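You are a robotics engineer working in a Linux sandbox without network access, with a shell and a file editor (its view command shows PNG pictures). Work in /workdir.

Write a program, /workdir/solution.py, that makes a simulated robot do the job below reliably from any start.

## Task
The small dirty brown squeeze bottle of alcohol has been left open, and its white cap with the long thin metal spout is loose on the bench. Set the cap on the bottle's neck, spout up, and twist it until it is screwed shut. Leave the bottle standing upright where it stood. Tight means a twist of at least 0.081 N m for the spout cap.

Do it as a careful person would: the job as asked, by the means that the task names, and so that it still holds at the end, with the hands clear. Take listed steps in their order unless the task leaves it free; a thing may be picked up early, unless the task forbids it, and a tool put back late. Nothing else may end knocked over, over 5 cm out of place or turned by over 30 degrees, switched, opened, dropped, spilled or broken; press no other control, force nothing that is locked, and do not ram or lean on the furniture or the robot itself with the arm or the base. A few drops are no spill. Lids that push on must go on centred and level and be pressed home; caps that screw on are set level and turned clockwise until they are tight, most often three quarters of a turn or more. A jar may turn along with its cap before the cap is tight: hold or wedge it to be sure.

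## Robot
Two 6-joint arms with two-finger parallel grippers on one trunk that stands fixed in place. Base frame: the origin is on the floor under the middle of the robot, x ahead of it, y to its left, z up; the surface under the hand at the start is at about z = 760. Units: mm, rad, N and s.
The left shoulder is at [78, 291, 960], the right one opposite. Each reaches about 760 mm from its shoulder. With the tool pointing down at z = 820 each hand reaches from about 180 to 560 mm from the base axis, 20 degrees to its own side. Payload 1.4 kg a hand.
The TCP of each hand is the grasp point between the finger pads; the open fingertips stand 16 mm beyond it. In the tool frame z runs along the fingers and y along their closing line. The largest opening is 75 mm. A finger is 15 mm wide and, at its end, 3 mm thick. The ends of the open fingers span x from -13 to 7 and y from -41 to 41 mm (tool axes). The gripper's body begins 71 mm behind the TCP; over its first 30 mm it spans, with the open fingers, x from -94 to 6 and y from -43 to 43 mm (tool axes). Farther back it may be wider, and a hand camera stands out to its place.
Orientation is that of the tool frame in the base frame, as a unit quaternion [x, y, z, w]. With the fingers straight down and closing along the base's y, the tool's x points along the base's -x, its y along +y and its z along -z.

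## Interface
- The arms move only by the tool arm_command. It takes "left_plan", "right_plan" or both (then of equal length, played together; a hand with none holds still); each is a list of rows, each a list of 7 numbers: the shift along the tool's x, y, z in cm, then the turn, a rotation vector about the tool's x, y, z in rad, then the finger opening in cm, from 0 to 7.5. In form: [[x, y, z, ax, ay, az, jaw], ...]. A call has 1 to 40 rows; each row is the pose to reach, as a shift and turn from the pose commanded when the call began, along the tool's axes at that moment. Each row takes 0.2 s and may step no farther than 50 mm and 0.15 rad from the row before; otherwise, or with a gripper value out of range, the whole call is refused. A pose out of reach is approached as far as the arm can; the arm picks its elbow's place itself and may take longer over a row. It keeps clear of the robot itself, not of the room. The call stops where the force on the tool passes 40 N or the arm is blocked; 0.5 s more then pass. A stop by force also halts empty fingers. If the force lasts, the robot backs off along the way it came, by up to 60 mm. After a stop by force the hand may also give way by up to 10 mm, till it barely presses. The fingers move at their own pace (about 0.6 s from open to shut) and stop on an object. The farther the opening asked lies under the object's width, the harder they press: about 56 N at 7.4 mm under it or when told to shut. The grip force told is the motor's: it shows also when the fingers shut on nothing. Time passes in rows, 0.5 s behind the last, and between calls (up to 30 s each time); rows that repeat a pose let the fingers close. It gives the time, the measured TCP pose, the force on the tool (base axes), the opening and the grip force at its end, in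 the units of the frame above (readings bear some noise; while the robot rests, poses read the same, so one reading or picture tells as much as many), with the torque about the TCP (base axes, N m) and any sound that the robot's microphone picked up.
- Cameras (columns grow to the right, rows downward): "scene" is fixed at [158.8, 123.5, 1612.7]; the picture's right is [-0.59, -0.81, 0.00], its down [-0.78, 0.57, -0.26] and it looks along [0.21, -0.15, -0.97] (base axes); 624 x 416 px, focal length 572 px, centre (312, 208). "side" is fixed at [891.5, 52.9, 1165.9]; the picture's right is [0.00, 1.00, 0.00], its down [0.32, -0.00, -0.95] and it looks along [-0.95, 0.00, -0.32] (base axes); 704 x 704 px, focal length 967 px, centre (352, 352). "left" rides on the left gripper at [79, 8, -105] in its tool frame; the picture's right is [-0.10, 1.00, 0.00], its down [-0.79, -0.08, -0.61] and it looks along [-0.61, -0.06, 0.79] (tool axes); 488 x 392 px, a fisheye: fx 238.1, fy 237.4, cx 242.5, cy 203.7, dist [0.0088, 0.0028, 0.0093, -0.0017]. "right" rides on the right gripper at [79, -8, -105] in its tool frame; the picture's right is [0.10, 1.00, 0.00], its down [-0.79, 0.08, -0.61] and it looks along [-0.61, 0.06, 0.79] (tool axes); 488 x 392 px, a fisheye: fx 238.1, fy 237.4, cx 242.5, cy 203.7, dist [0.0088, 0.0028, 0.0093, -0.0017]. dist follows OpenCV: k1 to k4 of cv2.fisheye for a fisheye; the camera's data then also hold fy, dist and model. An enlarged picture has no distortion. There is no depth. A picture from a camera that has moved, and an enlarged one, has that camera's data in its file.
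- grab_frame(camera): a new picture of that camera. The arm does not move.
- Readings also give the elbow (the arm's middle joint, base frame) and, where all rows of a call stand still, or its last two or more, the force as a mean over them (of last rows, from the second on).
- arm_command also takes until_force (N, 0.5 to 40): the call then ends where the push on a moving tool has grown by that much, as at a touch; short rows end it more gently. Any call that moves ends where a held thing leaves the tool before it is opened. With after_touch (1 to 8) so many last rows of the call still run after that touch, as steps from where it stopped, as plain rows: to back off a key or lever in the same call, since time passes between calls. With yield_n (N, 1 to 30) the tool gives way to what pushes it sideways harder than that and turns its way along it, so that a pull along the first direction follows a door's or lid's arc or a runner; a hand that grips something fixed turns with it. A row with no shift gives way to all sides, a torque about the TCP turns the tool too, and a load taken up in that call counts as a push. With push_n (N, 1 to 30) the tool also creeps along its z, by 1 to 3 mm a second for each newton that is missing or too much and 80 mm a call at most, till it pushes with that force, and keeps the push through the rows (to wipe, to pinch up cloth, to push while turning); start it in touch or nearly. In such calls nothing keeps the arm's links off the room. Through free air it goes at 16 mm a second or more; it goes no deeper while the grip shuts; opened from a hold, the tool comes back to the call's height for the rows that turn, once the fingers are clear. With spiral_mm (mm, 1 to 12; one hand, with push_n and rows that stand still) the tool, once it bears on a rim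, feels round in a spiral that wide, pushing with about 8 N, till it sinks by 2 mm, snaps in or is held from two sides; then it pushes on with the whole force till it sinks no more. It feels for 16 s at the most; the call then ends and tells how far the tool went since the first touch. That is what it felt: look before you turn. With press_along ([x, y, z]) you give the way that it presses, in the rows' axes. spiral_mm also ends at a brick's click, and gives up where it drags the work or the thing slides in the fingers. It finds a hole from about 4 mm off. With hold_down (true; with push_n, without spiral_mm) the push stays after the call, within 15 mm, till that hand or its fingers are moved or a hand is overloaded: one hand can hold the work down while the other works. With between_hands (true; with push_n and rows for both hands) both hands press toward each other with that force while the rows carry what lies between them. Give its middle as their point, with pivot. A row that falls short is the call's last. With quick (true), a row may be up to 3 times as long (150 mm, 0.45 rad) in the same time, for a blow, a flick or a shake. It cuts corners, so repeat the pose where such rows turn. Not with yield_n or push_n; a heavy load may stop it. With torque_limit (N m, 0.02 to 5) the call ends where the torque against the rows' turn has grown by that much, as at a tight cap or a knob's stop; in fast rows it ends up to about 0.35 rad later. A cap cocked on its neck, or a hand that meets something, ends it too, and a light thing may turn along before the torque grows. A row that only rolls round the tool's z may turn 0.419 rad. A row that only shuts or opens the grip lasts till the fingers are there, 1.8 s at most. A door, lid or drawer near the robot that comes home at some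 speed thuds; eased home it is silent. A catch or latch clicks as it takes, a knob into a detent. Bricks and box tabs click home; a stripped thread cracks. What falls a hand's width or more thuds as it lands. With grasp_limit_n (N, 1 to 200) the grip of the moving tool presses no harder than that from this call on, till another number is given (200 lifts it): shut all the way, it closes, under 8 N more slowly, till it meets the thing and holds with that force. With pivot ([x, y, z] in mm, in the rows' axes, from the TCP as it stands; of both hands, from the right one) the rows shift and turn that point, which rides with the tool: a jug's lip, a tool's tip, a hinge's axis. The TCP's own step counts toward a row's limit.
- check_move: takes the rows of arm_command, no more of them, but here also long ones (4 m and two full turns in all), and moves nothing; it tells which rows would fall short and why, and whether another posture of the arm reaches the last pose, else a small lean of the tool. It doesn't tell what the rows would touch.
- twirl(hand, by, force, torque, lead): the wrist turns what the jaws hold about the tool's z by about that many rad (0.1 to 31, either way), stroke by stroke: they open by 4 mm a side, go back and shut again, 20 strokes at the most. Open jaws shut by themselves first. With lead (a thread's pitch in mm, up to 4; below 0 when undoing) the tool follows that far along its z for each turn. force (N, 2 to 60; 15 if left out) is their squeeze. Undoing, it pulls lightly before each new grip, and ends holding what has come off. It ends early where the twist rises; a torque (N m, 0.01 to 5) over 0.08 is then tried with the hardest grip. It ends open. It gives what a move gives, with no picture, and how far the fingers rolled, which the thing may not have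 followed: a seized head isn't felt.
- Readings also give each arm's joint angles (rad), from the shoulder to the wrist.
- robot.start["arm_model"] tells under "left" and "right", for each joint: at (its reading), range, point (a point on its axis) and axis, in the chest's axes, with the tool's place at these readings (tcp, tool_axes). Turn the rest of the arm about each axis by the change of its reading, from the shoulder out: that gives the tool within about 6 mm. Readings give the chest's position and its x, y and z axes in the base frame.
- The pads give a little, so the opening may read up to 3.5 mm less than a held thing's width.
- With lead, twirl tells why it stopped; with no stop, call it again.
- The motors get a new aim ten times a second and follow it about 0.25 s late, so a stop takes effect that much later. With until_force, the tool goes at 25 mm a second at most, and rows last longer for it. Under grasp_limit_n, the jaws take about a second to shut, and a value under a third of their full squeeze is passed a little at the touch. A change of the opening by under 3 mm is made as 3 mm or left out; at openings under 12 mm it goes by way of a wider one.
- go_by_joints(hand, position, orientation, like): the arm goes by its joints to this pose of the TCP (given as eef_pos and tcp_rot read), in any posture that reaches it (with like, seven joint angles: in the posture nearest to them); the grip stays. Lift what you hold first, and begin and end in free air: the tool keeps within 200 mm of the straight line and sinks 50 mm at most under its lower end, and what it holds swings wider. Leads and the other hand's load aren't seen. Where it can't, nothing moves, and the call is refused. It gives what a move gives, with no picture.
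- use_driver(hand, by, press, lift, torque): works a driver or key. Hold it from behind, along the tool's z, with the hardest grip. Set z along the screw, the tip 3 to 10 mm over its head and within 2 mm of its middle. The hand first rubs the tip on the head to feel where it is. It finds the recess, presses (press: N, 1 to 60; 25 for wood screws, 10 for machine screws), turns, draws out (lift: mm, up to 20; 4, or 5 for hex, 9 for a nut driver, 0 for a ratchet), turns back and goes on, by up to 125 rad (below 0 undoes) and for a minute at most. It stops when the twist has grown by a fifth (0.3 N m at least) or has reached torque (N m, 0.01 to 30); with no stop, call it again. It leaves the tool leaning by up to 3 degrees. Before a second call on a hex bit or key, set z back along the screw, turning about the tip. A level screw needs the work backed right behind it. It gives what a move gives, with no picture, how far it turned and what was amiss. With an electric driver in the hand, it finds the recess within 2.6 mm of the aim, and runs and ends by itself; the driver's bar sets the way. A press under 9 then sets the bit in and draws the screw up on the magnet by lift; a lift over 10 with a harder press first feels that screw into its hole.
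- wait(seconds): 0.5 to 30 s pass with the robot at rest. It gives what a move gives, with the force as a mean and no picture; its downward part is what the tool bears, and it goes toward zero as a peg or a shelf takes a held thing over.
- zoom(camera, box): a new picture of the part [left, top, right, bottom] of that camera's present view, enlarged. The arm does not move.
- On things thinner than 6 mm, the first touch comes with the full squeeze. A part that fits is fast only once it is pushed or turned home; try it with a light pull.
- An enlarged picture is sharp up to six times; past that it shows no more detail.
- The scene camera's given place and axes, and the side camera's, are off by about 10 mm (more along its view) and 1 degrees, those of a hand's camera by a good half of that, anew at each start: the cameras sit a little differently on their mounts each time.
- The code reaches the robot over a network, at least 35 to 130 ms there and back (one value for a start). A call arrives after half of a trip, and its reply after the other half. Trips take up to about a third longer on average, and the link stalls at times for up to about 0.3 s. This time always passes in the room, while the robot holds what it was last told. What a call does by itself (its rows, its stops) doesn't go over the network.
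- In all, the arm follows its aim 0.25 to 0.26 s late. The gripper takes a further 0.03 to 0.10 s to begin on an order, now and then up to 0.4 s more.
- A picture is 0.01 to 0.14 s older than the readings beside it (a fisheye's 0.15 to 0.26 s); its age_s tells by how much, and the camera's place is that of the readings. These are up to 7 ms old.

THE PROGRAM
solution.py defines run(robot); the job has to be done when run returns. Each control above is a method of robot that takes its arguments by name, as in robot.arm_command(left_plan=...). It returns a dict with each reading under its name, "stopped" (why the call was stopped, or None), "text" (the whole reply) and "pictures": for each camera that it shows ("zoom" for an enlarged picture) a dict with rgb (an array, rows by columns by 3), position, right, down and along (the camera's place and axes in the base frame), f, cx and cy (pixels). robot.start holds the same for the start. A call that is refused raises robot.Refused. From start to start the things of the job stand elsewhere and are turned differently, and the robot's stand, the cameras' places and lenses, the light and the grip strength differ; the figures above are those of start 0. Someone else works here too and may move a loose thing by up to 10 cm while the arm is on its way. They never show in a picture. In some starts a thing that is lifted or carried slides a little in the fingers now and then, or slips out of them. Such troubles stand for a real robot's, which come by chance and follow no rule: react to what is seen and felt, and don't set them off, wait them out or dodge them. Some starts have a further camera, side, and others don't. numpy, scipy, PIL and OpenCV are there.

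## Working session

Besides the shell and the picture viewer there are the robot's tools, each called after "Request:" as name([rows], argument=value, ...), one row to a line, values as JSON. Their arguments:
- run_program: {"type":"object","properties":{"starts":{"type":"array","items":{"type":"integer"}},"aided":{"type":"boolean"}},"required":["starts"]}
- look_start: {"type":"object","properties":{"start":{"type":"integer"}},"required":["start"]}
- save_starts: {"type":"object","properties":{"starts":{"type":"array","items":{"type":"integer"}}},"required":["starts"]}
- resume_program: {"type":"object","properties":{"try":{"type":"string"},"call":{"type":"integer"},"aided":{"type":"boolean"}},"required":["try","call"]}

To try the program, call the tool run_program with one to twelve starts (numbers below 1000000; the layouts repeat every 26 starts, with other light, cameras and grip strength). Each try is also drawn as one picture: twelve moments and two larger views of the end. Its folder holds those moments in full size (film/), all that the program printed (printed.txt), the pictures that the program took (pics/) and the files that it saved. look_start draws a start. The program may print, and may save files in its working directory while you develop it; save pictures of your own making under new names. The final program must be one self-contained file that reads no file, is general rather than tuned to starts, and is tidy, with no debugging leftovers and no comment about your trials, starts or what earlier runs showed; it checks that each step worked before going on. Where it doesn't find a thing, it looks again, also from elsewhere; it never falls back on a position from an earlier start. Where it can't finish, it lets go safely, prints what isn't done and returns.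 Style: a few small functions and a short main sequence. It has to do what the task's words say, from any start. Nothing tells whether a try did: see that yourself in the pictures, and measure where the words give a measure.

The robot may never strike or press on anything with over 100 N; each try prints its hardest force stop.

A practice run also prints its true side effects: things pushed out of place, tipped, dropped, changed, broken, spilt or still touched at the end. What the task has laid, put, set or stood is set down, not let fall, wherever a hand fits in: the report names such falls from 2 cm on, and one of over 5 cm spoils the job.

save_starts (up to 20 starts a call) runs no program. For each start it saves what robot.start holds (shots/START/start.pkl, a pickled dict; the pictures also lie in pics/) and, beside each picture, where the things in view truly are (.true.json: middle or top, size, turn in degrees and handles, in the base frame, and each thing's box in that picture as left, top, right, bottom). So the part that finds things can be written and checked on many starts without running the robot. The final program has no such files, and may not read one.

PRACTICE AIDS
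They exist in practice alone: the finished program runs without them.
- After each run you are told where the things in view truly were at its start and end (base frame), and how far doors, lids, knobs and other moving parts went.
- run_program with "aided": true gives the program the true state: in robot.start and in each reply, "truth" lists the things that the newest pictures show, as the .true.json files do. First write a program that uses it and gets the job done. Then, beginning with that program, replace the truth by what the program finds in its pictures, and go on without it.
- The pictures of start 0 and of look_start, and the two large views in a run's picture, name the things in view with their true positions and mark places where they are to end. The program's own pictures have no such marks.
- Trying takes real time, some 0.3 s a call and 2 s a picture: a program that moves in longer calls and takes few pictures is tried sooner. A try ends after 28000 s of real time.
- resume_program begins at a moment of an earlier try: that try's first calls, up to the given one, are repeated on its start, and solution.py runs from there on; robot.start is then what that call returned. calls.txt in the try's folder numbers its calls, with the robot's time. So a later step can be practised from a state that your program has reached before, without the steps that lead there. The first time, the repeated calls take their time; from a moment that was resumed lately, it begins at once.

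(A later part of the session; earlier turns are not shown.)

Request:
run_program(starts=[1064,1065,20489,73114,158903,264718,391259,487654,555019,672333,809144,941278])

```text
start 1064: the program ran to its end; ended at 315 s after 228 calls; force stops 0; side effects: none; picture: runs/050_start1064/film.png
truly, at the start (base frame, mm): alcohol squeeze bottle middle [404.0, -156.0, 802.0], turned 98.0 degrees; spout cap middle [360.0, -40.0, 782.0], turned 90.0 degrees; bottle side middle [402.0, -142.0, 797.0], slid to -0.0 (shut 0.0, open 5.0); star screwdriver middle [547.0, 24.0, 822.0], turned 90.0 degrees; flat screwdriver middle [547.0, 48.0, 822.0], turned 90.0 degrees; three-wing screwdriver middle [547.0, 72.0, 822.0], turned 90.0 degrees; screwdriver rack middle [545.0, 35.0, 794.0], turned 90.0 degrees; customer phone middle [585.0, -245.0, 764.0], turned 92.0 degrees; bottle cap middle [610.0, 165.0, 872.0], turned 30.0 degrees; bit case lid middle [581.0, -365.0, 780.0], turned to -0.0 degrees (shut 0.0, open 110.0); bit case middle [580.0, -365.0, 769.0], turned 90.0 degrees; customer phone middle [582.0, -158.0, 764.0], turned 88.0 degrees; replacement battery middle [585.0, -70.0, 762.0], turned 93.0 degrees; alcohol refill bottle middle [610.0, 165.0, 817.0], turned 30.0 degrees; solder reel middle [560.0, -470.0, 774.0], turned 110.0 degrees; jar lid middle [675.0, -340.0, 832.0], turned 100.0 degrees
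truly, at the end (base frame, mm): alcohol squeeze bottle middle [402.0, -154.0, 802.0], turned 99.0 degrees; spout cap middle [402.0, -154.0, 867.0], turned 166.0 degrees; bottle side middle [400.0, -140.0, 797.0], slid to -0.0 (shut 0.0, open 5.0); soldering iron middle [555.0, 333.0, 798.0], turned 90.0 degrees; iron rest middle [555.0, 360.0, 781.0], turned 90.0 degrees; bit case lid middle [581.0, -365.0, 780.0], turned to -0.0 degrees (shut 0.0, open 110.0); bit case middle [580.0, -365.0, 769.0], turned 90.0 degrees; solder reel middle [560.0, -470.0, 774.0], turned 110.0 degrees; customer phone middle [585.0, -245.0, 764.0], turned 92.0 degrees; bottle cap middle [640.0, 245.0, 892.0], turned 30.0 degrees; bottle cap middle [610.0, 165.0, 872.0], turned 30.0 degrees; three-wing screwdriver middle [547.0, 72.0, 822.0], turned 90.0 degrees; customer phone middle [582.0, -158.0, 764.0], turned 88.0 degrees; soldering iron cord middle [554.0, 542.0, 764.0]; distilled water bottle middle [640.0, 245.0, 827.0], turned 30.0 degrees; alcohol refill bottle middle [610.0, 165.0, 817.0], turned 30.0 degrees
truly, parts that move: bottle side slides from 0 (shut) to 5 (open) mm: -0 at the start, -0 to -0 on the way, -0 at the end; bit case lid turns from 0 (shut) to 110 (open) degrees: -0 at the start, -0 to -0 on the way, -0 at the end; soldering dial turns from 0 (shut) to 180 (open) degrees: 0 at the start, 0 to 0 on the way, 0 at the end
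Done: the cap is screwed tight and the bottle stands where it stood.

start 1065: the program ran to its end; ended at 376 s after 320 calls; force stops 0; side effects: alcohol bottle tipped; spilled 23 ml or g; alcohol bottle was pushed out of place; something was spilt; picture: runs/050_start1065/film.png
truly, at the start (base frame, mm): alcohol squeeze bottle middle [389.0, -109.0, 802.0], turned 168.0 degrees; bottle side middle [375.0, -106.0, 797.0], slid to -0.0 (shut 0.0, open 5.0); spout cap middle [360.0, -40.0, 782.0], turned 90.0 degrees; three-wing screwdriver middle [547.0, 72.0, 822.0], turned 90.0 degrees; flat screwdriver middle [547.0, 48.0, 822.0], turned 90.0 degrees; star screwdriver middle [547.0, 24.0, 822.0], turned 90.0 degrees; screwdriver rack middle [545.0, 35.0, 794.0], turned 90.0 degrees; bottle cap middle [610.0, 165.0, 872.0], turned 30.0 degrees; customer phone middle [582.0, -158.0, 764.0], turned 88.0 degrees; alcohol refill bottle middle [610.0, 165.0, 817.0], turned 30.0 degrees; customer phone middle [585.0, -245.0, 764.0], turned 92.0 degrees; replacement battery middle [585.0, -70.0, 762.0], turned 93.0 degrees; bottle cap middle [640.0, 245.0, 892.0], turned 30.0 degrees; bit case lid middle [581.0, -365.0, 780.0], turned to -0.0 degrees (shut 0.0, open 110.0); bit case middle [580.0, -365.0, 769.0], turned 90.0 degrees; parts tray middle [640.0, 55.0, 767.0], turned 90.0 degrees
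truly, at the end (base frame, mm): alcohol squeeze bottle middle [413.0, -79.0, 777.0], turned 175.0 degrees; bottle side middle [404.0, -84.0, 789.0], slid to -0.0 (shut 0.0, open 5.0); soldering iron middle [555.0, 333.0, 798.0], turned 90.0 degrees; iron rest middle [555.0, 360.0, 781.0], turned 90.0 degrees; bit case lid middle [581.0, -365.0, 780.0], turned to -0.0 degrees (shut 0.0, open 110.0); bit case middle [580.0, -365.0, 769.0], turned 90.0 degrees; spout cap middle [369.0, 12.0, 766.0], turned 143.0 degrees; solder reel middle [560.0, -470.0, 774.0], turned 110.0 degrees; customer phone middle [585.0, -245.0, 764.0], turned 92.0 degrees; bottle cap middle [610.0, 165.0, 872.0], turned 30.0 degrees; customer phone middle [582.0, -158.0, 764.0], turned 88.0 degrees; three-wing screwdriver middle [547.0, 72.0, 822.0], turned 90.0 degrees; soldering iron cord middle [554.0, 542.0, 764.0]; alcohol refill bottle middle [610.0, 165.0, 817.0], turned 30.0 degrees; flat screwdriver middle [547.0, 48.0, 822.0], turned 90.0 degrees; distilled water bottle middle [640.0, 245.0, 827.0], turned 30.0 degrees
truly, parts that move: bottle side slides from 0 (shut) to 5 (open) mm: -0 at the start, -0 to 2.2 on the way, -0 at the end; bit case lid turns from 0 (shut) to 110 (open) degrees: -0 at the start, -0 to -0 on the way, -0 at the end
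Trouble: the left hand does not get to its place.
Trouble: the bottle is nowhere to be seen.
Trouble: the bottle is nowhere to be seen.
Trouble: the bottle is nowhere to be seen.
Trouble: the bottle is nowhere to be seen.
Not done: the cap is on but not tight.

start 20489: the program ran to its end; ended at 386 s after 288 calls; force stops 0; side effects: none; picture: runs/050_start20489/film.png
truly, at the start (base frame, mm): alcohol squeeze bottle middle [415.0, -72.0, 802.0], turned 49.0 degrees; spout cap middle [360.0, -40.0, 782.0], turned 90.0 degrees; bottle side middle [424.0, -61.0, 797.0], slid to -0.0 (shut 0.0, open 5.0); three-wing screwdriver middle [547.0, 72.0, 822.0], turned 90.0 degrees; flat screwdriver middle [547.0, 48.0, 822.0], turned 90.0 degrees; star screwdriver middle [547.0, 24.0, 822.0], turned 90.0 degrees; screwdriver rack middle [545.0, 35.0, 794.0], turned 90.0 degrees; bottle cap middle [610.0, 165.0, 872.0], turned 30.0 degrees; customer phone middle [582.0, -158.0, 764.0], turned 88.0 degrees; customer phone middle [585.0, -245.0, 764.0], turned 92.0 degrees; alcohol refill bottle middle [610.0, 165.0, 817.0], turned 30.0 degrees; replacement battery middle [585.0, -70.0, 762.0], turned 93.0 degrees; bottle cap middle [640.0, 245.0, 892.0], turned 30.0 degrees; bit case lid middle [581.0, -365.0, 780.0], turned to -0.0 degrees (shut 0.0, open 110.0); bit case middle [580.0, -365.0, 769.0], turned 90.0 degrees; parts tray middle [640.0, 55.0, 767.0], turned 90.0 degrees
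truly, at the end (base frame, mm): alcohol squeeze bottle middle [410.0, -71.0, 802.0], turned -6.0 degrees; soldering iron middle [555.0, 333.0, 798.0], turned 90.0 degrees; spout cap middle [410.0, -71.0, 867.0], turned 123.0 degrees; iron rest middle [555.0, 360.0, 781.0], turned 90.0 degrees; bottle side middle [424.0, -73.0, 797.0], slid to -0.0 (shut 0.0, open 5.0); bottle cap middle [640.0, 245.0, 892.0], turned 30.0 degrees; bit case lid middle [581.0, -365.0, 780.0], turned to -0.0 degrees (shut 0.0, open 110.0); soldering dial middle [647.0, 451.0, 844.0], turned to 0.0 degrees (shut 0.0, open 180.0); bottle cap middle [610.0, 165.0, 872.0], turned 30.0 degrees; bit case middle [580.0, -365.0, 769.0], turned 90.0 degrees; solder reel middle [560.0, -470.0, 774.0], turned 110.0 degrees; distilled water bottle middle [640.0, 245.0, 827.0], turned 30.0 degrees; customer phone middle [585.0, -245.0, 764.0], turned 92.0 degrees; alcohol refill bottle middle [610.0, 165.0, 817.0], turned 30.0 degrees; three-wing screwdriver middle [547.0, 72.0, 822.0], turned 90.0 degrees; flat screwdriver middle [547.0, 48.0, 822.0], turned 90.0 degrees
truly, parts that move: bottle side slides from 0 (shut) to 5 (open) mm: -0 at the start, -0 to 2.7 on the way, -0 at the end; bit case lid turns from 0 (shut) to 110 (open) degrees: -0 at the start, -0 to -0 on the way, -0 at the end; soldering dial turns from 0 (shut) to 180 (open) degrees: 0 at the start, 0 to 0 on the way, 0 at the end
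Done: the cap is screwed tight and the bottle stands where it stood.

start 73114: the program ran to its end; ended at 322 s after 244 calls; force stops 0; side effects: none; picture: runs/050_start73114/film.png
truly, at the start (base frame, mm): alcohol squeeze bottle middle [451.0, -61.0, 802.0], turned 147.0 degrees; spout cap middle [360.0, -40.0, 782.0], turned 90.0 degrees; bottle side middle [439.0, -53.0, 797.0], slid to -0.0 (shut 0.0, open 5.0); three-wing screwdriver middle [547.0, 72.0, 822.0], turned 90.0 degrees; flat screwdriver middle [547.0, 48.0, 822.0], turned 90.0 degrees; star screwdriver middle [547.0, 24.0, 822.0], turned 90.0 degrees; screwdriver rack middle [545.0, 35.0, 794.0], turned 90.0 degrees; customer phone middle [582.0, -158.0, 764.0], turned 88.0 degrees; bottle cap middle [610.0, 165.0, 872.0], turned 30.0 degrees; customer phone middle [585.0, -245.0, 764.0], turned 92.0 degrees; replacement battery middle [585.0, -70.0, 762.0], turned 93.0 degrees; alcohol refill bottle middle [610.0, 165.0, 817.0], turned 30.0 degrees; bit case lid middle [582.0, -365.0, 780.0], turned to -0.0 degrees (shut 0.0, open 110.0); bottle cap middle [640.0, 245.0, 892.0], turned 30.0 degrees; bit case middle [580.0, -365.0, 769.0], turned 90.0 degrees; soldering iron middle [555.0, 333.0, 798.0], turned 90.0 degrees
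truly, at the end (base frame, mm): alcohol squeeze bottle middle [448.0, -60.0, 802.0], turned 158.0 degrees; spout cap middle [448.0, -60.0, 867.0], turned -178.0 degrees; soldering iron middle [555.0, 333.0, 798.0], turned 90.0 degrees; bottle side middle [435.0, -55.0, 797.0], slid to -0.0 (shut 0.0, open 5.0); iron rest middle [555.0, 360.0, 781.0], turned 90.0 degrees; bit case lid middle [582.0, -365.0, 780.0], turned to -0.0 degrees (shut 0.0, open 110.0); bit case middle [580.0, -365.0, 769.0], turned 90.0 degrees; solder reel middle [560.0, -470.0, 774.0], turned 110.0 degrees; customer phone middle [585.0, -245.0, 764.0], turned 92.0 degrees; bottle cap middle [610.0, 165.0, 872.0], turned 30.0 degrees; bottle cap middle [640.0, 245.0, 892.0], turned 30.0 degrees; three-wing screwdriver middle [547.0, 72.0, 822.0], turned 90.0 degrees; customer phone middle [582.0, -158.0, 764.0], turned 88.0 degrees; alcohol refill bottle middle [610.0, 165.0, 817.0], turned 30.0 degrees; flat screwdriver middle [547.0, 48.0, 822.0], turned 90.0 degrees; distilled water bottle middle [640.0, 245.0, 827.0], turned 30.0 degrees
truly, parts that move: bottle side slides from 0 (shut) to 5 (open) mm: -0 at the start, -0 to 1.5 on the way, -0 at the end; bit case lid turns from 0 (shut) to 110 (open) degrees: -0 at the start, -0 to -0 on the way, -0 at the end
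Done: the cap is screwed tight and the bottle stands where it stood.

start 158903: the program ran to its end; ended at 306 s after 236 calls; force stops 0; side effects: none; picture: runs/050_start158903/film.png
truly, at the start (base frame, mm): alcohol squeeze bottle middle [412.0, -9.0, 802.0], turned 125.0 degrees; bottle side middle [404.0, 3.0, 797.0], slid to -0.0 (shut 0.0, open 5.0); spout cap middle [360.0, 10.0, 782.0], turned 90.0 degrees; three-wing screwdriver middle [547.0, 122.0, 822.0], turned 90.0 degrees; flat screwdriver middle [547.0, 98.0, 822.0], turned 90.0 degrees; star screwdriver middle [547.0, 74.0, 822.0], turned 90.0 degrees; screwdriver rack middle [545.0, 85.0, 794.0], turned 90.0 degrees; bottle cap middle [610.0, 215.0, 872.0], turned 30.0 degrees; alcohol refill bottle middle [610.0, 215.0, 817.0], turned 30.0 degrees; customer phone middle [582.0, -108.0, 764.0], turned 88.0 degrees; customer phone middle [585.0, -195.0, 764.0], turned 92.0 degrees; bottle cap middle [640.0, 295.0, 892.0], turned 30.0 degrees; replacement battery middle [585.0, -20.0, 762.0], turned 93.0 degrees; bit case lid middle [582.0, -315.0, 780.0], turned to -0.0 degrees (shut 0.0, open 110.0); parts tray middle [640.0, 105.0, 767.0], turned 90.0 degrees; bit case middle [580.0, -315.0, 769.0], turned 90.0 degrees
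truly, at the end (base frame, mm): alcohol squeeze bottle middle [411.0, -10.0, 802.0], turned 120.0 degrees; solder reel middle [560.0, -420.0, 774.0], turned 110.0 degrees; bit case lid middle [582.0, -315.0, 780.0], turned to -0.0 degrees (shut 0.0, open 110.0); bottle cap middle [640.0, 295.0, 892.0], turned 30.0 degrees; bottle cap middle [610.0, 215.0, 872.0], turned 30.0 degrees; spout cap middle [411.0, -10.0, 867.0], turned 177.0 degrees; bit case middle [580.0, -315.0, 769.0], turned 90.0 degrees; three-wing screwdriver middle [547.0, 122.0, 822.0], turned 90.0 degrees; alcohol refill bottle middle [610.0, 215.0, 817.0], turned 30.0 degrees; flat screwdriver middle [547.0, 98.0, 822.0], turned 90.0 degrees; distilled water bottle middle [640.0, 295.0, 827.0], turned 30.0 degrees; customer phone middle [585.0, -195.0, 764.0], turned 92.0 degrees; bottle side middle [404.0, 3.0, 797.0], slid to -0.0 (shut 0.0, open 5.0); star screwdriver middle [547.0, 74.0, 822.0], turned 90.0 degrees; jar lid middle [675.0, -290.0, 832.0], turned 100.0 degrees; screwdriver rack middle [545.0, 85.0, 794.0], turned 90.0 degrees
truly, parts that move: bottle side slides from 0 (shut) to 5 (open) mm: -0 at the start, -0 to -0 on the way, -0 at the end; bit case lid turns from 0 (shut) to 110 (open) degrees: -0 at the start, -0 to -0 on the way, -0 at the end; soldering dial turns from 0 (shut) to 180 (open) degrees: 0 at the start, 0 to 0 on the way, 0 at the end
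Done: the cap is screwed tight and the bottle stands where it stood.

start 264718: the program ran to its end; ended at 378 s after 279 calls; force stops 0; side effects: none; picture: runs/050_start264718/film.png
truly, at the start (base frame, mm): alcohol squeeze bottle middle [418.0, 23.0, 802.0], turned -131.0 degrees; spout cap middle [360.0, 60.0, 782.0], turned 90.0 degrees; bottle side middle [409.0, 12.0, 797.0], slid to -0.0 (shut 0.0, open 5.0); flat screwdriver middle [547.0, 148.0, 822.0], turned 90.0 degrees; star screwdriver middle [547.0, 124.0, 822.0], turned 90.0 degrees; three-wing screwdriver middle [547.0, 172.0, 822.0], turned 90.0 degrees; screwdriver rack middle [545.0, 135.0, 794.0], turned 90.0 degrees; bottle cap middle [610.0, 265.0, 872.0], turned 30.0 degrees; alcohol refill bottle middle [610.0, 265.0, 817.0], turned 30.0 degrees; replacement battery middle [585.0, 30.0, 762.0], turned 93.0 degrees; customer phone middle [582.0, -58.0, 764.0], turned 88.0 degrees; customer phone middle [585.0, -145.0, 764.0], turned 92.0 degrees; bottle cap middle [640.0, 345.0, 892.0], turned 30.0 degrees; parts tray middle [640.0, 155.0, 767.0], turned 90.0 degrees; bit case lid middle [581.0, -265.0, 780.0], turned to -0.0 degrees (shut 0.0, open 110.0); bit case middle [580.0, -265.0, 769.0], turned 90.0 degrees
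truly, at the end (base frame, mm): alcohol squeeze bottle middle [420.0, 22.0, 802.0], turned 167.0 degrees; three-wing screwdriver middle [547.0, 172.0, 822.0], turned 90.0 degrees; bottle cap middle [610.0, 265.0, 872.0], turned 30.0 degrees; flat screwdriver middle [547.0, 148.0, 822.0], turned 90.0 degrees; bottle cap middle [640.0, 345.0, 892.0], turned 30.0 degrees; star screwdriver middle [547.0, 124.0, 822.0], turned 90.0 degrees; solder reel middle [560.0, -370.0, 774.0], turned 110.0 degrees; spout cap middle [420.0, 22.0, 867.0], turned 114.0 degrees; alcohol refill bottle middle [610.0, 265.0, 817.0], turned 30.0 degrees; screwdriver rack middle [545.0, 135.0, 794.0], turned 90.0 degrees; bit case lid middle [581.0, -265.0, 780.0], turned to -0.0 degrees (shut 0.0, open 110.0); bottle side middle [406.0, 25.0, 797.0], slid to -0.0 (shut 0.0, open 5.0); distilled water bottle middle [640.0, 345.0, 827.0], turned 30.0 degrees; bit case middle [580.0, -265.0, 769.0], turned 90.0 degrees; customer phone middle [585.0, -145.0, 764.0], turned 92.0 degrees; jar lid middle [675.0, -240.0, 832.0], turned 100.0 degrees
truly, parts that move: bottle side slides from 0 (shut) to 5 (open) mm: -0 at the start, -0 to 1.8 on the way, -0 at the end; bit case lid turns from 0 (shut) to 110 (open) degrees: -0 at the start, -0 to -0 on the way, -0 at the end; soldering dial turns from 0 (shut) to 180 (open) degrees: 0 at the start, 0 to 0 on the way, 0 at the end
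Done: the cap is screwed tight and the bottle stands where it stood.

start 391259: the program ran to its end; ended at 327 s after 245 calls; force stops 0; side effects: none; picture: runs/050_start391259/film.png
truly, at the start (base frame, mm): alcohol squeeze bottle middle [441.0, -57.0, 802.0], turned 177.0 degrees; spout cap middle [410.0, 60.0, 782.0], turned 90.0 degrees; bottle side middle [427.0, -56.0, 797.0], slid to -0.0 (shut 0.0, open 5.0); star screwdriver middle [597.0, 124.0, 822.0], turned 90.0 degrees; flat screwdriver middle [597.0, 148.0, 822.0], turned 90.0 degrees; three-wing screwdriver middle [597.0, 172.0, 822.0], turned 90.0 degrees; screwdriver rack middle [595.0, 135.0, 794.0], turned 90.0 degrees; bottle cap middle [660.0, 265.0, 872.0], turned 30.0 degrees; replacement battery middle [635.0, 30.0, 762.0], turned 93.0 degrees; alcohol refill bottle middle [660.0, 265.0, 817.0], turned 30.0 degrees; customer phone middle [632.0, -58.0, 764.0], turned 88.0 degrees; solder reel middle [610.0, -370.0, 774.0], turned 110.0 degrees
truly, at the end (base frame, mm): alcohol squeeze bottle middle [443.0, -57.0, 802.0], turned 173.0 degrees; spout cap middle [443.0, -57.0, 867.0], turned 165.0 degrees; bottle side middle [429.0, -55.0, 797.0], slid to -0.0 (shut 0.0, open 5.0); three-wing screwdriver middle [597.0, 172.0, 822.0], turned 90.0 degrees; solder reel middle [610.0, -370.0, 774.0], turned 110.0 degrees; flat screwdriver middle [597.0, 148.0, 822.0], turned 90.0 degrees; bottle cap middle [660.0, 265.0, 872.0], turned 30.0 degrees; bit case lid middle [631.0, -265.0, 780.0], turned to -0.0 degrees (shut 0.0, open 110.0); star screwdriver middle [597.0, 124.0, 822.0], turned 90.0 degrees; bit case middle [630.0, -265.0, 769.0], turned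 90.0 degrees; bottle cap middle [690.0, 345.0, 892.0], turned 30.0 degrees; screwdriver rack middle [595.0, 135.0, 794.0], turned 90.0 degrees; alcohol refill bottle middle [660.0, 265.0, 817.0], turned 30.0 degrees; distilled water bottle middle [690.0, 345.0, 827.0], turned 30.0 degrees
truly, parts that move: bottle side slides from 0 (shut) to 5 (open) mm: -0 at the start, -0 to 2.5 on the way, -0 at the end; bit case lid turns from 0 (shut) to 110 (open) degrees: -0 at the start, -0 to -0 on the way, -0 at the end
Done: the cap is screwed tight and the bottle stands where it stood.

start 487654: the program ran to its end; ended at 325 s after 232 calls; force stops 0; side effects: none; picture: runs/050_start487654/film.png
truly, at the start (base frame, mm): alcohol squeeze bottle middle [404.0, -156.0, 802.0], turned 98.0 degrees; bottle side middle [402.0, -142.0, 797.0], slid to -0.0 (shut 0.0, open 5.0); spout cap middle [360.0, -40.0, 782.0], turned 90.0 degrees; star screwdriver middle [547.0, 24.0, 822.0], turned 90.0 degrees; flat screwdriver middle [547.0, 48.0, 822.0], turned 90.0 degrees; three-wing screwdriver middle [547.0, 72.0, 822.0], turned 90.0 degrees; screwdriver rack middle [545.0, 35.0, 794.0], turned 90.0 degrees; customer phone middle [585.0, -245.0, 764.0], turned 92.0 degrees; customer phone middle [582.0, -158.0, 764.0], turned 88.0 degrees; bit case lid middle [581.0, -365.0, 780.0], turned to -0.0 degrees (shut 0.0, open 110.0); bit case middle [580.0, -365.0, 769.0], turned 90.0 degrees; replacement battery middle [585.0, -70.0, 762.0], turned 93.0 degrees; bottle cap middle [610.0, 165.0, 872.0], turned 30.0 degrees; jar lid middle [675.0, -340.0, 832.0], turned 100.0 degrees; solder reel middle [560.0, -470.0, 774.0], turned 110.0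 degrees; alcohol refill bottle middle [610.0, 165.0, 817.0], turned 30.0 degrees
truly, at the end (base frame, mm): alcohol squeeze bottle middle [400.0, -154.0, 802.0], turned 99.0 degrees; spout cap middle [400.0, -154.0, 867.0], turned 165.0 degrees; bottle side middle [397.0, -140.0, 797.0], slid to -0.0 (shut 0.0, open 5.0); bit case lid middle [581.0, -365.0, 780.0], turned to -0.0 degrees (shut 0.0, open 110.0); bit case middle [580.0, -365.0, 769.0], turned 90.0 degrees; solder reel middle [560.0, -470.0, 774.0], turned 110.0 degrees; bottle cap middle [640.0, 245.0, 892.0], turned 30.0 degrees; bottle cap middle [610.0, 165.0, 872.0], turned 30.0 degrees; customer phone middle [585.0, -245.0, 764.0], turned 92.0 degrees; three-wing screwdriver middle [547.0, 72.0, 822.0], turned 90.0 degrees; distilled water bottle middle [640.0, 245.0, 827.0], turned 30.0 degrees; alcohol refill bottle middle [610.0, 165.0, 817.0], turned 30.0 degrees; soldering dial middle [647.0, 451.0, 844.0], turned to 0.0 degrees (shut 0.0, open 180.0); flat screwdriver middle [547.0, 48.0, 822.0], turned 90.0 degrees; customer phone middle [582.0, -158.0, 764.0], turned 88.0 degrees; jar lid middle [675.0, -340.0, 832.0], turned 100.0 degrees
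truly, parts that move: bottle side slides from 0 (shut) to 5 (open) mm: -0 at the start, -0 to -0 on the way, -0 at the end; bit case lid turns from 0 (shut) to 110 (open) degrees: -0 at the start, -0 to -0 on the way, -0 at the end; soldering dial turns from 0 (shut) to 180 (open) degrees: 0 at the start, 0 to 0 on the way, 0 at the end
Done: the cap is screwed tight and the bottle stands where it stood.

start 555019: the program ran to its end; ended at 452 s after 335 calls; force stops 0; side effects: alcohol bottle tipped; alcohol bottle was pushed out of place; picture: runs/050_start555019/film.png
truly, at the start (base frame, mm): alcohol squeeze bottle middle [448.0, -132.0, 802.0], turned -44.0 degrees; bottle side middle [458.0, -142.0, 797.0], slid to -0.0 (shut 0.0, open 5.0); spout cap middle [410.0, 10.0, 782.0], turned 90.0 degrees; star screwdriver middle [597.0, 74.0, 822.0], turned 90.0 degrees; flat screwdriver middle [597.0, 98.0, 822.0], turned 90.0 degrees; three-wing screwdriver middle [597.0, 122.0, 822.0], turned 90.0 degrees; bit case lid middle [631.0, -315.0, 780.0], turned to -0.0 degrees (shut 0.0, open 110.0); customer phone middle [635.0, -195.0, 764.0], turned 92.0 degrees; bit case middle [630.0, -315.0, 769.0], turned 90.0 degrees; screwdriver rack middle [595.0, 85.0, 794.0], turned 90.0 degrees; customer phone middle [632.0, -108.0, 764.0], turned 88.0 degrees; solder reel middle [610.0, -420.0, 774.0], turned 110.0 degrees; jar lid middle [725.0, -290.0, 832.0], turned 100.0 degrees; replacement battery middle [635.0, -20.0, 762.0], turned 93.0 degrees; bottle cap middle [660.0, 215.0, 872.0], turned 30.0 degrees
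truly, at the end (base frame, mm): alcohol squeeze bottle middle [466.0, -58.0, 777.0], turned 17.0 degrees; soldering iron middle [605.0, 383.0, 798.0], turned 90.0 degrees; bottle side middle [479.0, -59.0, 769.0], slid to -0.0 (shut 0.0, open 5.0); iron rest middle [605.0, 410.0, 781.0], turned 90.0 degrees; spout cap middle [447.0, 4.0, 777.0], turned -164.0 degrees; solder reel middle [610.0, -420.0, 774.0], turned 110.0 degrees; bit case lid middle [631.0, -315.0, 780.0], turned to -0.0 degrees (shut 0.0, open 110.0); bit case middle [630.0, -315.0, 769.0], turned 90.0 degrees; three-wing screwdriver middle [597.0, 122.0, 822.0], turned 90.0 degrees
truly, parts that move: bottle side slides from 0 (shut) to 5 (open) mm: -0 at the start, -0 to 1.1 on the way, -0 at the end; bit case lid turns from 0 (shut) to 110 (open) degrees: -0 at the start, -0 to -0 on the way, -0 at the end
Trouble: the right hand has lost its hold.
Trouble: the bottle is not where it was expected.
Trouble: the bottle is not where it was expected.
Trouble: the bottle is not where it was expected.
Trouble: the bottle is not where it was expected.
Not done: the cap is tight, but the bottle is not seen standing where it stood.

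start 672333: the program ran to its end; ended at 357 s after 252 calls; force stops 0; side effects: none; picture: runs/050_start672333/film.png
truly, at the start (base frame, mm): alcohol squeeze bottle middle [389.0, -109.0, 802.0], turned 168.0 degrees; bottle side middle [375.0, -106.0, 797.0], slid to -0.0 (shut 0.0, open 5.0); spout cap middle [360.0, -40.0, 782.0], turned 90.0 degrees; three-wing screwdriver middle [547.0, 72.0, 822.0], turned 90.0 degrees; flat screwdriver middle [547.0, 48.0, 822.0], turned 90.0 degrees; star screwdriver middle [547.0, 24.0, 822.0], turned 90.0 degrees; customer phone middle [585.0, -245.0, 764.0], turned 92.0 degrees; screwdriver rack middle [545.0, 35.0, 794.0], turned 90.0 degrees; customer phone middle [582.0, -158.0, 764.0], turned 88.0 degrees; bit case lid middle [581.0, -365.0, 780.0], turned to -0.0 degrees (shut 0.0, open 110.0); bit case middle [580.0, -365.0, 769.0], turned 90.0 degrees; bottle cap middle [610.0, 165.0, 872.0], turned 30.0 degrees; replacement battery middle [585.0, -70.0, 762.0], turned 93.0 degrees; solder reel middle [560.0, -470.0, 774.0], turned 110.0 degrees; jar lid middle [675.0, -340.0, 832.0], turned 100.0 degrees; alcohol refill bottle middle [610.0, 165.0, 817.0], turned 30.0 degrees
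truly, at the end (base frame, mm): alcohol squeeze bottle middle [392.0, -110.0, 802.0], turned 161.0 degrees; spout cap middle [392.0, -110.0, 867.0], turned 164.0 degrees; bottle side middle [378.0, -105.0, 797.0], slid to -0.0 (shut 0.0, open 5.0); soldering iron middle [555.0, 333.0, 798.0], turned 90.0 degrees; iron rest middle [555.0, 360.0, 781.0], turned 90.0 degrees; bit case lid middle [581.0, -365.0, 780.0], turned to -0.0 degrees (shut 0.0, open 110.0); bit case middle [580.0, -365.0, 769.0], turned 90.0 degrees; solder reel middle [560.0, -470.0, 774.0], turned 110.0 degrees; bottle cap middle [640.0, 245.0, 892.0], turned 30.0 degrees; bottle cap middle [610.0, 165.0, 872.0], turned 30.0 degrees; customer phone middle [585.0, -245.0, 764.0], turned 92.0 degrees; three-wing screwdriver middle [547.0, 72.0, 822.0], turned 90.0 degrees; distilled water bottle middle [640.0, 245.0, 827.0], turned 30.0 degrees; alcohol refill bottle middle [610.0, 165.0, 817.0], turned 30.0 degrees; soldering dial middle [647.0, 451.0, 844.0], turned to 0.0 degrees (shut 0.0, open 180.0); flat screwdriver middle [547.0, 48.0, 822.0], turned 90.0 degrees
truly, parts that move: bottle side slides from 0 (shut) to 5 (open) mm: -0 at the start, -0 to 2.1 on the way, -0 at the end; bit case lid turns from 0 (shut) to 110 (open) degrees: -0 at the start, -0 to -0 on the way, -0 at the end; soldering dial turns from 0 (shut) to 180 (open) degrees: 0 at the start, 0 to 0 on the way, 0 at the end
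Done: the cap is screwed tight and the bottle stands where it stood.

start 809144: the program ran to its end; ended at 330 s after 241 calls; force stops 0; side effects: none; picture: runs/050_start809144/film.png
truly, at the start (base frame, mm): alcohol squeeze bottle middle [404.0, -156.0, 802.0], turned 98.0 degrees; bottle side middle [402.0, -142.0, 797.0], slid to -0.0 (shut 0.0, open 5.0); spout cap middle [360.0, -40.0, 782.0], turned 90.0 degrees; star screwdriver middle [547.0, 24.0, 822.0], turned 90.0 degrees; flat screwdriver middle [547.0, 48.0, 822.0], turned 90.0 degrees; three-wing screwdriver middle [547.0, 72.0, 822.0], turned 90.0 degrees; screwdriver rack middle [545.0, 35.0, 794.0], turned 90.0 degrees; customer phone middle [585.0, -245.0, 764.0], turned 92.0 degrees; customer phone middle [582.0, -158.0, 764.0], turned 88.0 degrees; bit case lid middle [581.0, -365.0, 780.0], turned to -0.0 degrees (shut 0.0, open 110.0); bit case middle [580.0, -365.0, 769.0], turned 90.0 degrees; bottle cap middle [610.0, 165.0, 872.0], turned 30.0 degrees; replacement battery middle [585.0, -70.0, 762.0], turned 93.0 degrees; jar lid middle [675.0, -340.0, 832.0], turned 100.0 degrees; solder reel middle [560.0, -470.0, 774.0], turned 110.0 degrees; alcohol refill bottle middle [610.0, 165.0, 817.0], turned 30.0 degrees
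truly, at the end (base frame, mm): alcohol squeeze bottle middle [403.0, -155.0, 802.0], turned 99.0 degrees; spout cap middle [403.0, -155.0, 867.0], turned 165.0 degrees; bottle side middle [400.0, -141.0, 797.0], slid to -0.0 (shut 0.0, open 5.0); soldering iron middle [555.0, 333.0, 798.0], turned 90.0 degrees; iron rest middle [555.0, 360.0, 781.0], turned 90.0 degrees; bit case lid middle [581.0, -365.0, 780.0], turned to -0.0 degrees (shut 0.0, open 110.0); bottle cap middle [640.0, 245.0, 892.0], turned 30.0 degrees; bit case middle [580.0, -365.0, 769.0], turned 90.0 degrees; solder reel middle [560.0, -470.0, 774.0], turned 110.0 degrees; bottle cap middle [610.0, 165.0, 872.0], turned 30.0 degrees; customer phone middle [585.0, -245.0, 764.0], turned 92.0 degrees; three-wing screwdriver middle [547.0, 72.0, 822.0], turned 90.0 degrees; distilled water bottle middle [640.0, 245.0, 827.0], turned 30.0 degrees; soldering dial middle [647.0, 451.0, 844.0], turned to 0.0 degrees (shut 0.0, open 180.0); alcohol refill bottle middle [610.0, 165.0, 817.0], turned 30.0 degrees; flat screwdriver middle [547.0, 48.0, 822.0], turned 90.0 degrees
truly, parts that move: bottle side slides from 0 (shut) to 5 (open) mm: -0 at the start, -0 to -0 on the way, -0 at the end; bit case lid turns from 0 (shut) to 110 (open) degrees: -0 at the start, -0 to -0 on the way, -0 at the end; soldering dial turns from 0 (shut) to 180 (open) degrees: 0 at the start, 0 to 0 on the way, 0 at the end
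Done: the cap is screwed tight and the bottle stands where it stood.

start 941278: the program ran to its end; ended at 304 s after 228 calls; force stops 0; side effects: none; picture: runs/050_start941278/film.png
truly, at the start (base frame, mm): alcohol squeeze bottle middle [403.0, 17.0, 802.0], turned 84.0 degrees; spout cap middle [360.0, 60.0, 782.0], turned 90.0 degrees; bottle side middle [405.0, 31.0, 797.0], slid to -0.0 (shut 0.0, open 5.0); three-wing screwdriver middle [547.0, 172.0, 822.0], turned 90.0 degrees; flat screwdriver middle [547.0, 148.0, 822.0], turned 90.0 degrees; star screwdriver middle [547.0, 124.0, 822.0], turned 90.0 degrees; screwdriver rack middle [545.0, 135.0, 794.0], turned 90.0 degrees; bottle cap middle [610.0, 265.0, 872.0], turned 30.0 degrees; customer phone middle [582.0, -58.0, 764.0], turned 88.0 degrees; customer phone middle [585.0, -145.0, 764.0], turned 92.0 degrees; alcohol refill bottle middle [610.0, 265.0, 817.0], turned 30.0 degrees; bit case lid middle [581.0, -265.0, 780.0], turned to -0.0 degrees (shut 0.0, open 110.0); replacement battery middle [585.0, 30.0, 762.0], turned 93.0 degrees; bit case middle [580.0, -265.0, 769.0], turned 90.0 degrees; bottle cap middle [640.0, 345.0, 892.0], turned 30.0 degrees; parts tray middle [640.0, 155.0, 767.0], turned 90.0 degrees
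truly, at the end (base frame, mm): alcohol squeeze bottle middle [404.0, 17.0, 802.0], turned 76.0 degrees; three-wing screwdriver middle [547.0, 172.0, 822.0], turned 90.0 degrees; solder reel middle [560.0, -370.0, 774.0], turned 110.0 degrees; soldering iron middle [555.0, 433.0, 798.0], turned 90.0 degrees; bottle cap middle [610.0, 265.0, 872.0], turned 30.0 degrees; flat screwdriver middle [547.0, 148.0, 822.0], turned 90.0 degrees; spout cap middle [404.0, 17.0, 867.0], turned 172.0 degrees; bit case lid middle [581.0, -265.0, 780.0], turned to -0.0 degrees (shut 0.0, open 110.0); iron rest middle [555.0, 460.0, 781.0], turned 90.0 degrees; star screwdriver middle [547.0, 124.0, 822.0], turned 90.0 degrees; bottle cap middle [640.0, 345.0, 892.0], turned 30.0 degrees; bit case middle [580.0, -265.0, 769.0], turned 90.0 degrees; bottle side middle [408.0, 31.0, 797.0], slid to -0.0 (shut 0.0, open 5.0); alcohol refill bottle middle [610.0, 265.0, 817.0], turned 30.0 degrees; screwdriver rack middle [545.0, 135.0, 794.0], turned 90.0 degrees; distilled water bottle middle [640.0, 345.0, 827.0], turned 30.0 degrees
truly, parts that move: bottle side slides from 0 (shut) to 5 (open) mm: -0 at the start, -0 to -0 on the way, -0 at the end; bit case lid turns from 0 (shut) to 110 (open) degrees: -0 at the start, -0 to -0 on the way, -0 at the end
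Done: the cap is screwed tight and the bottle stands where it stood.
```

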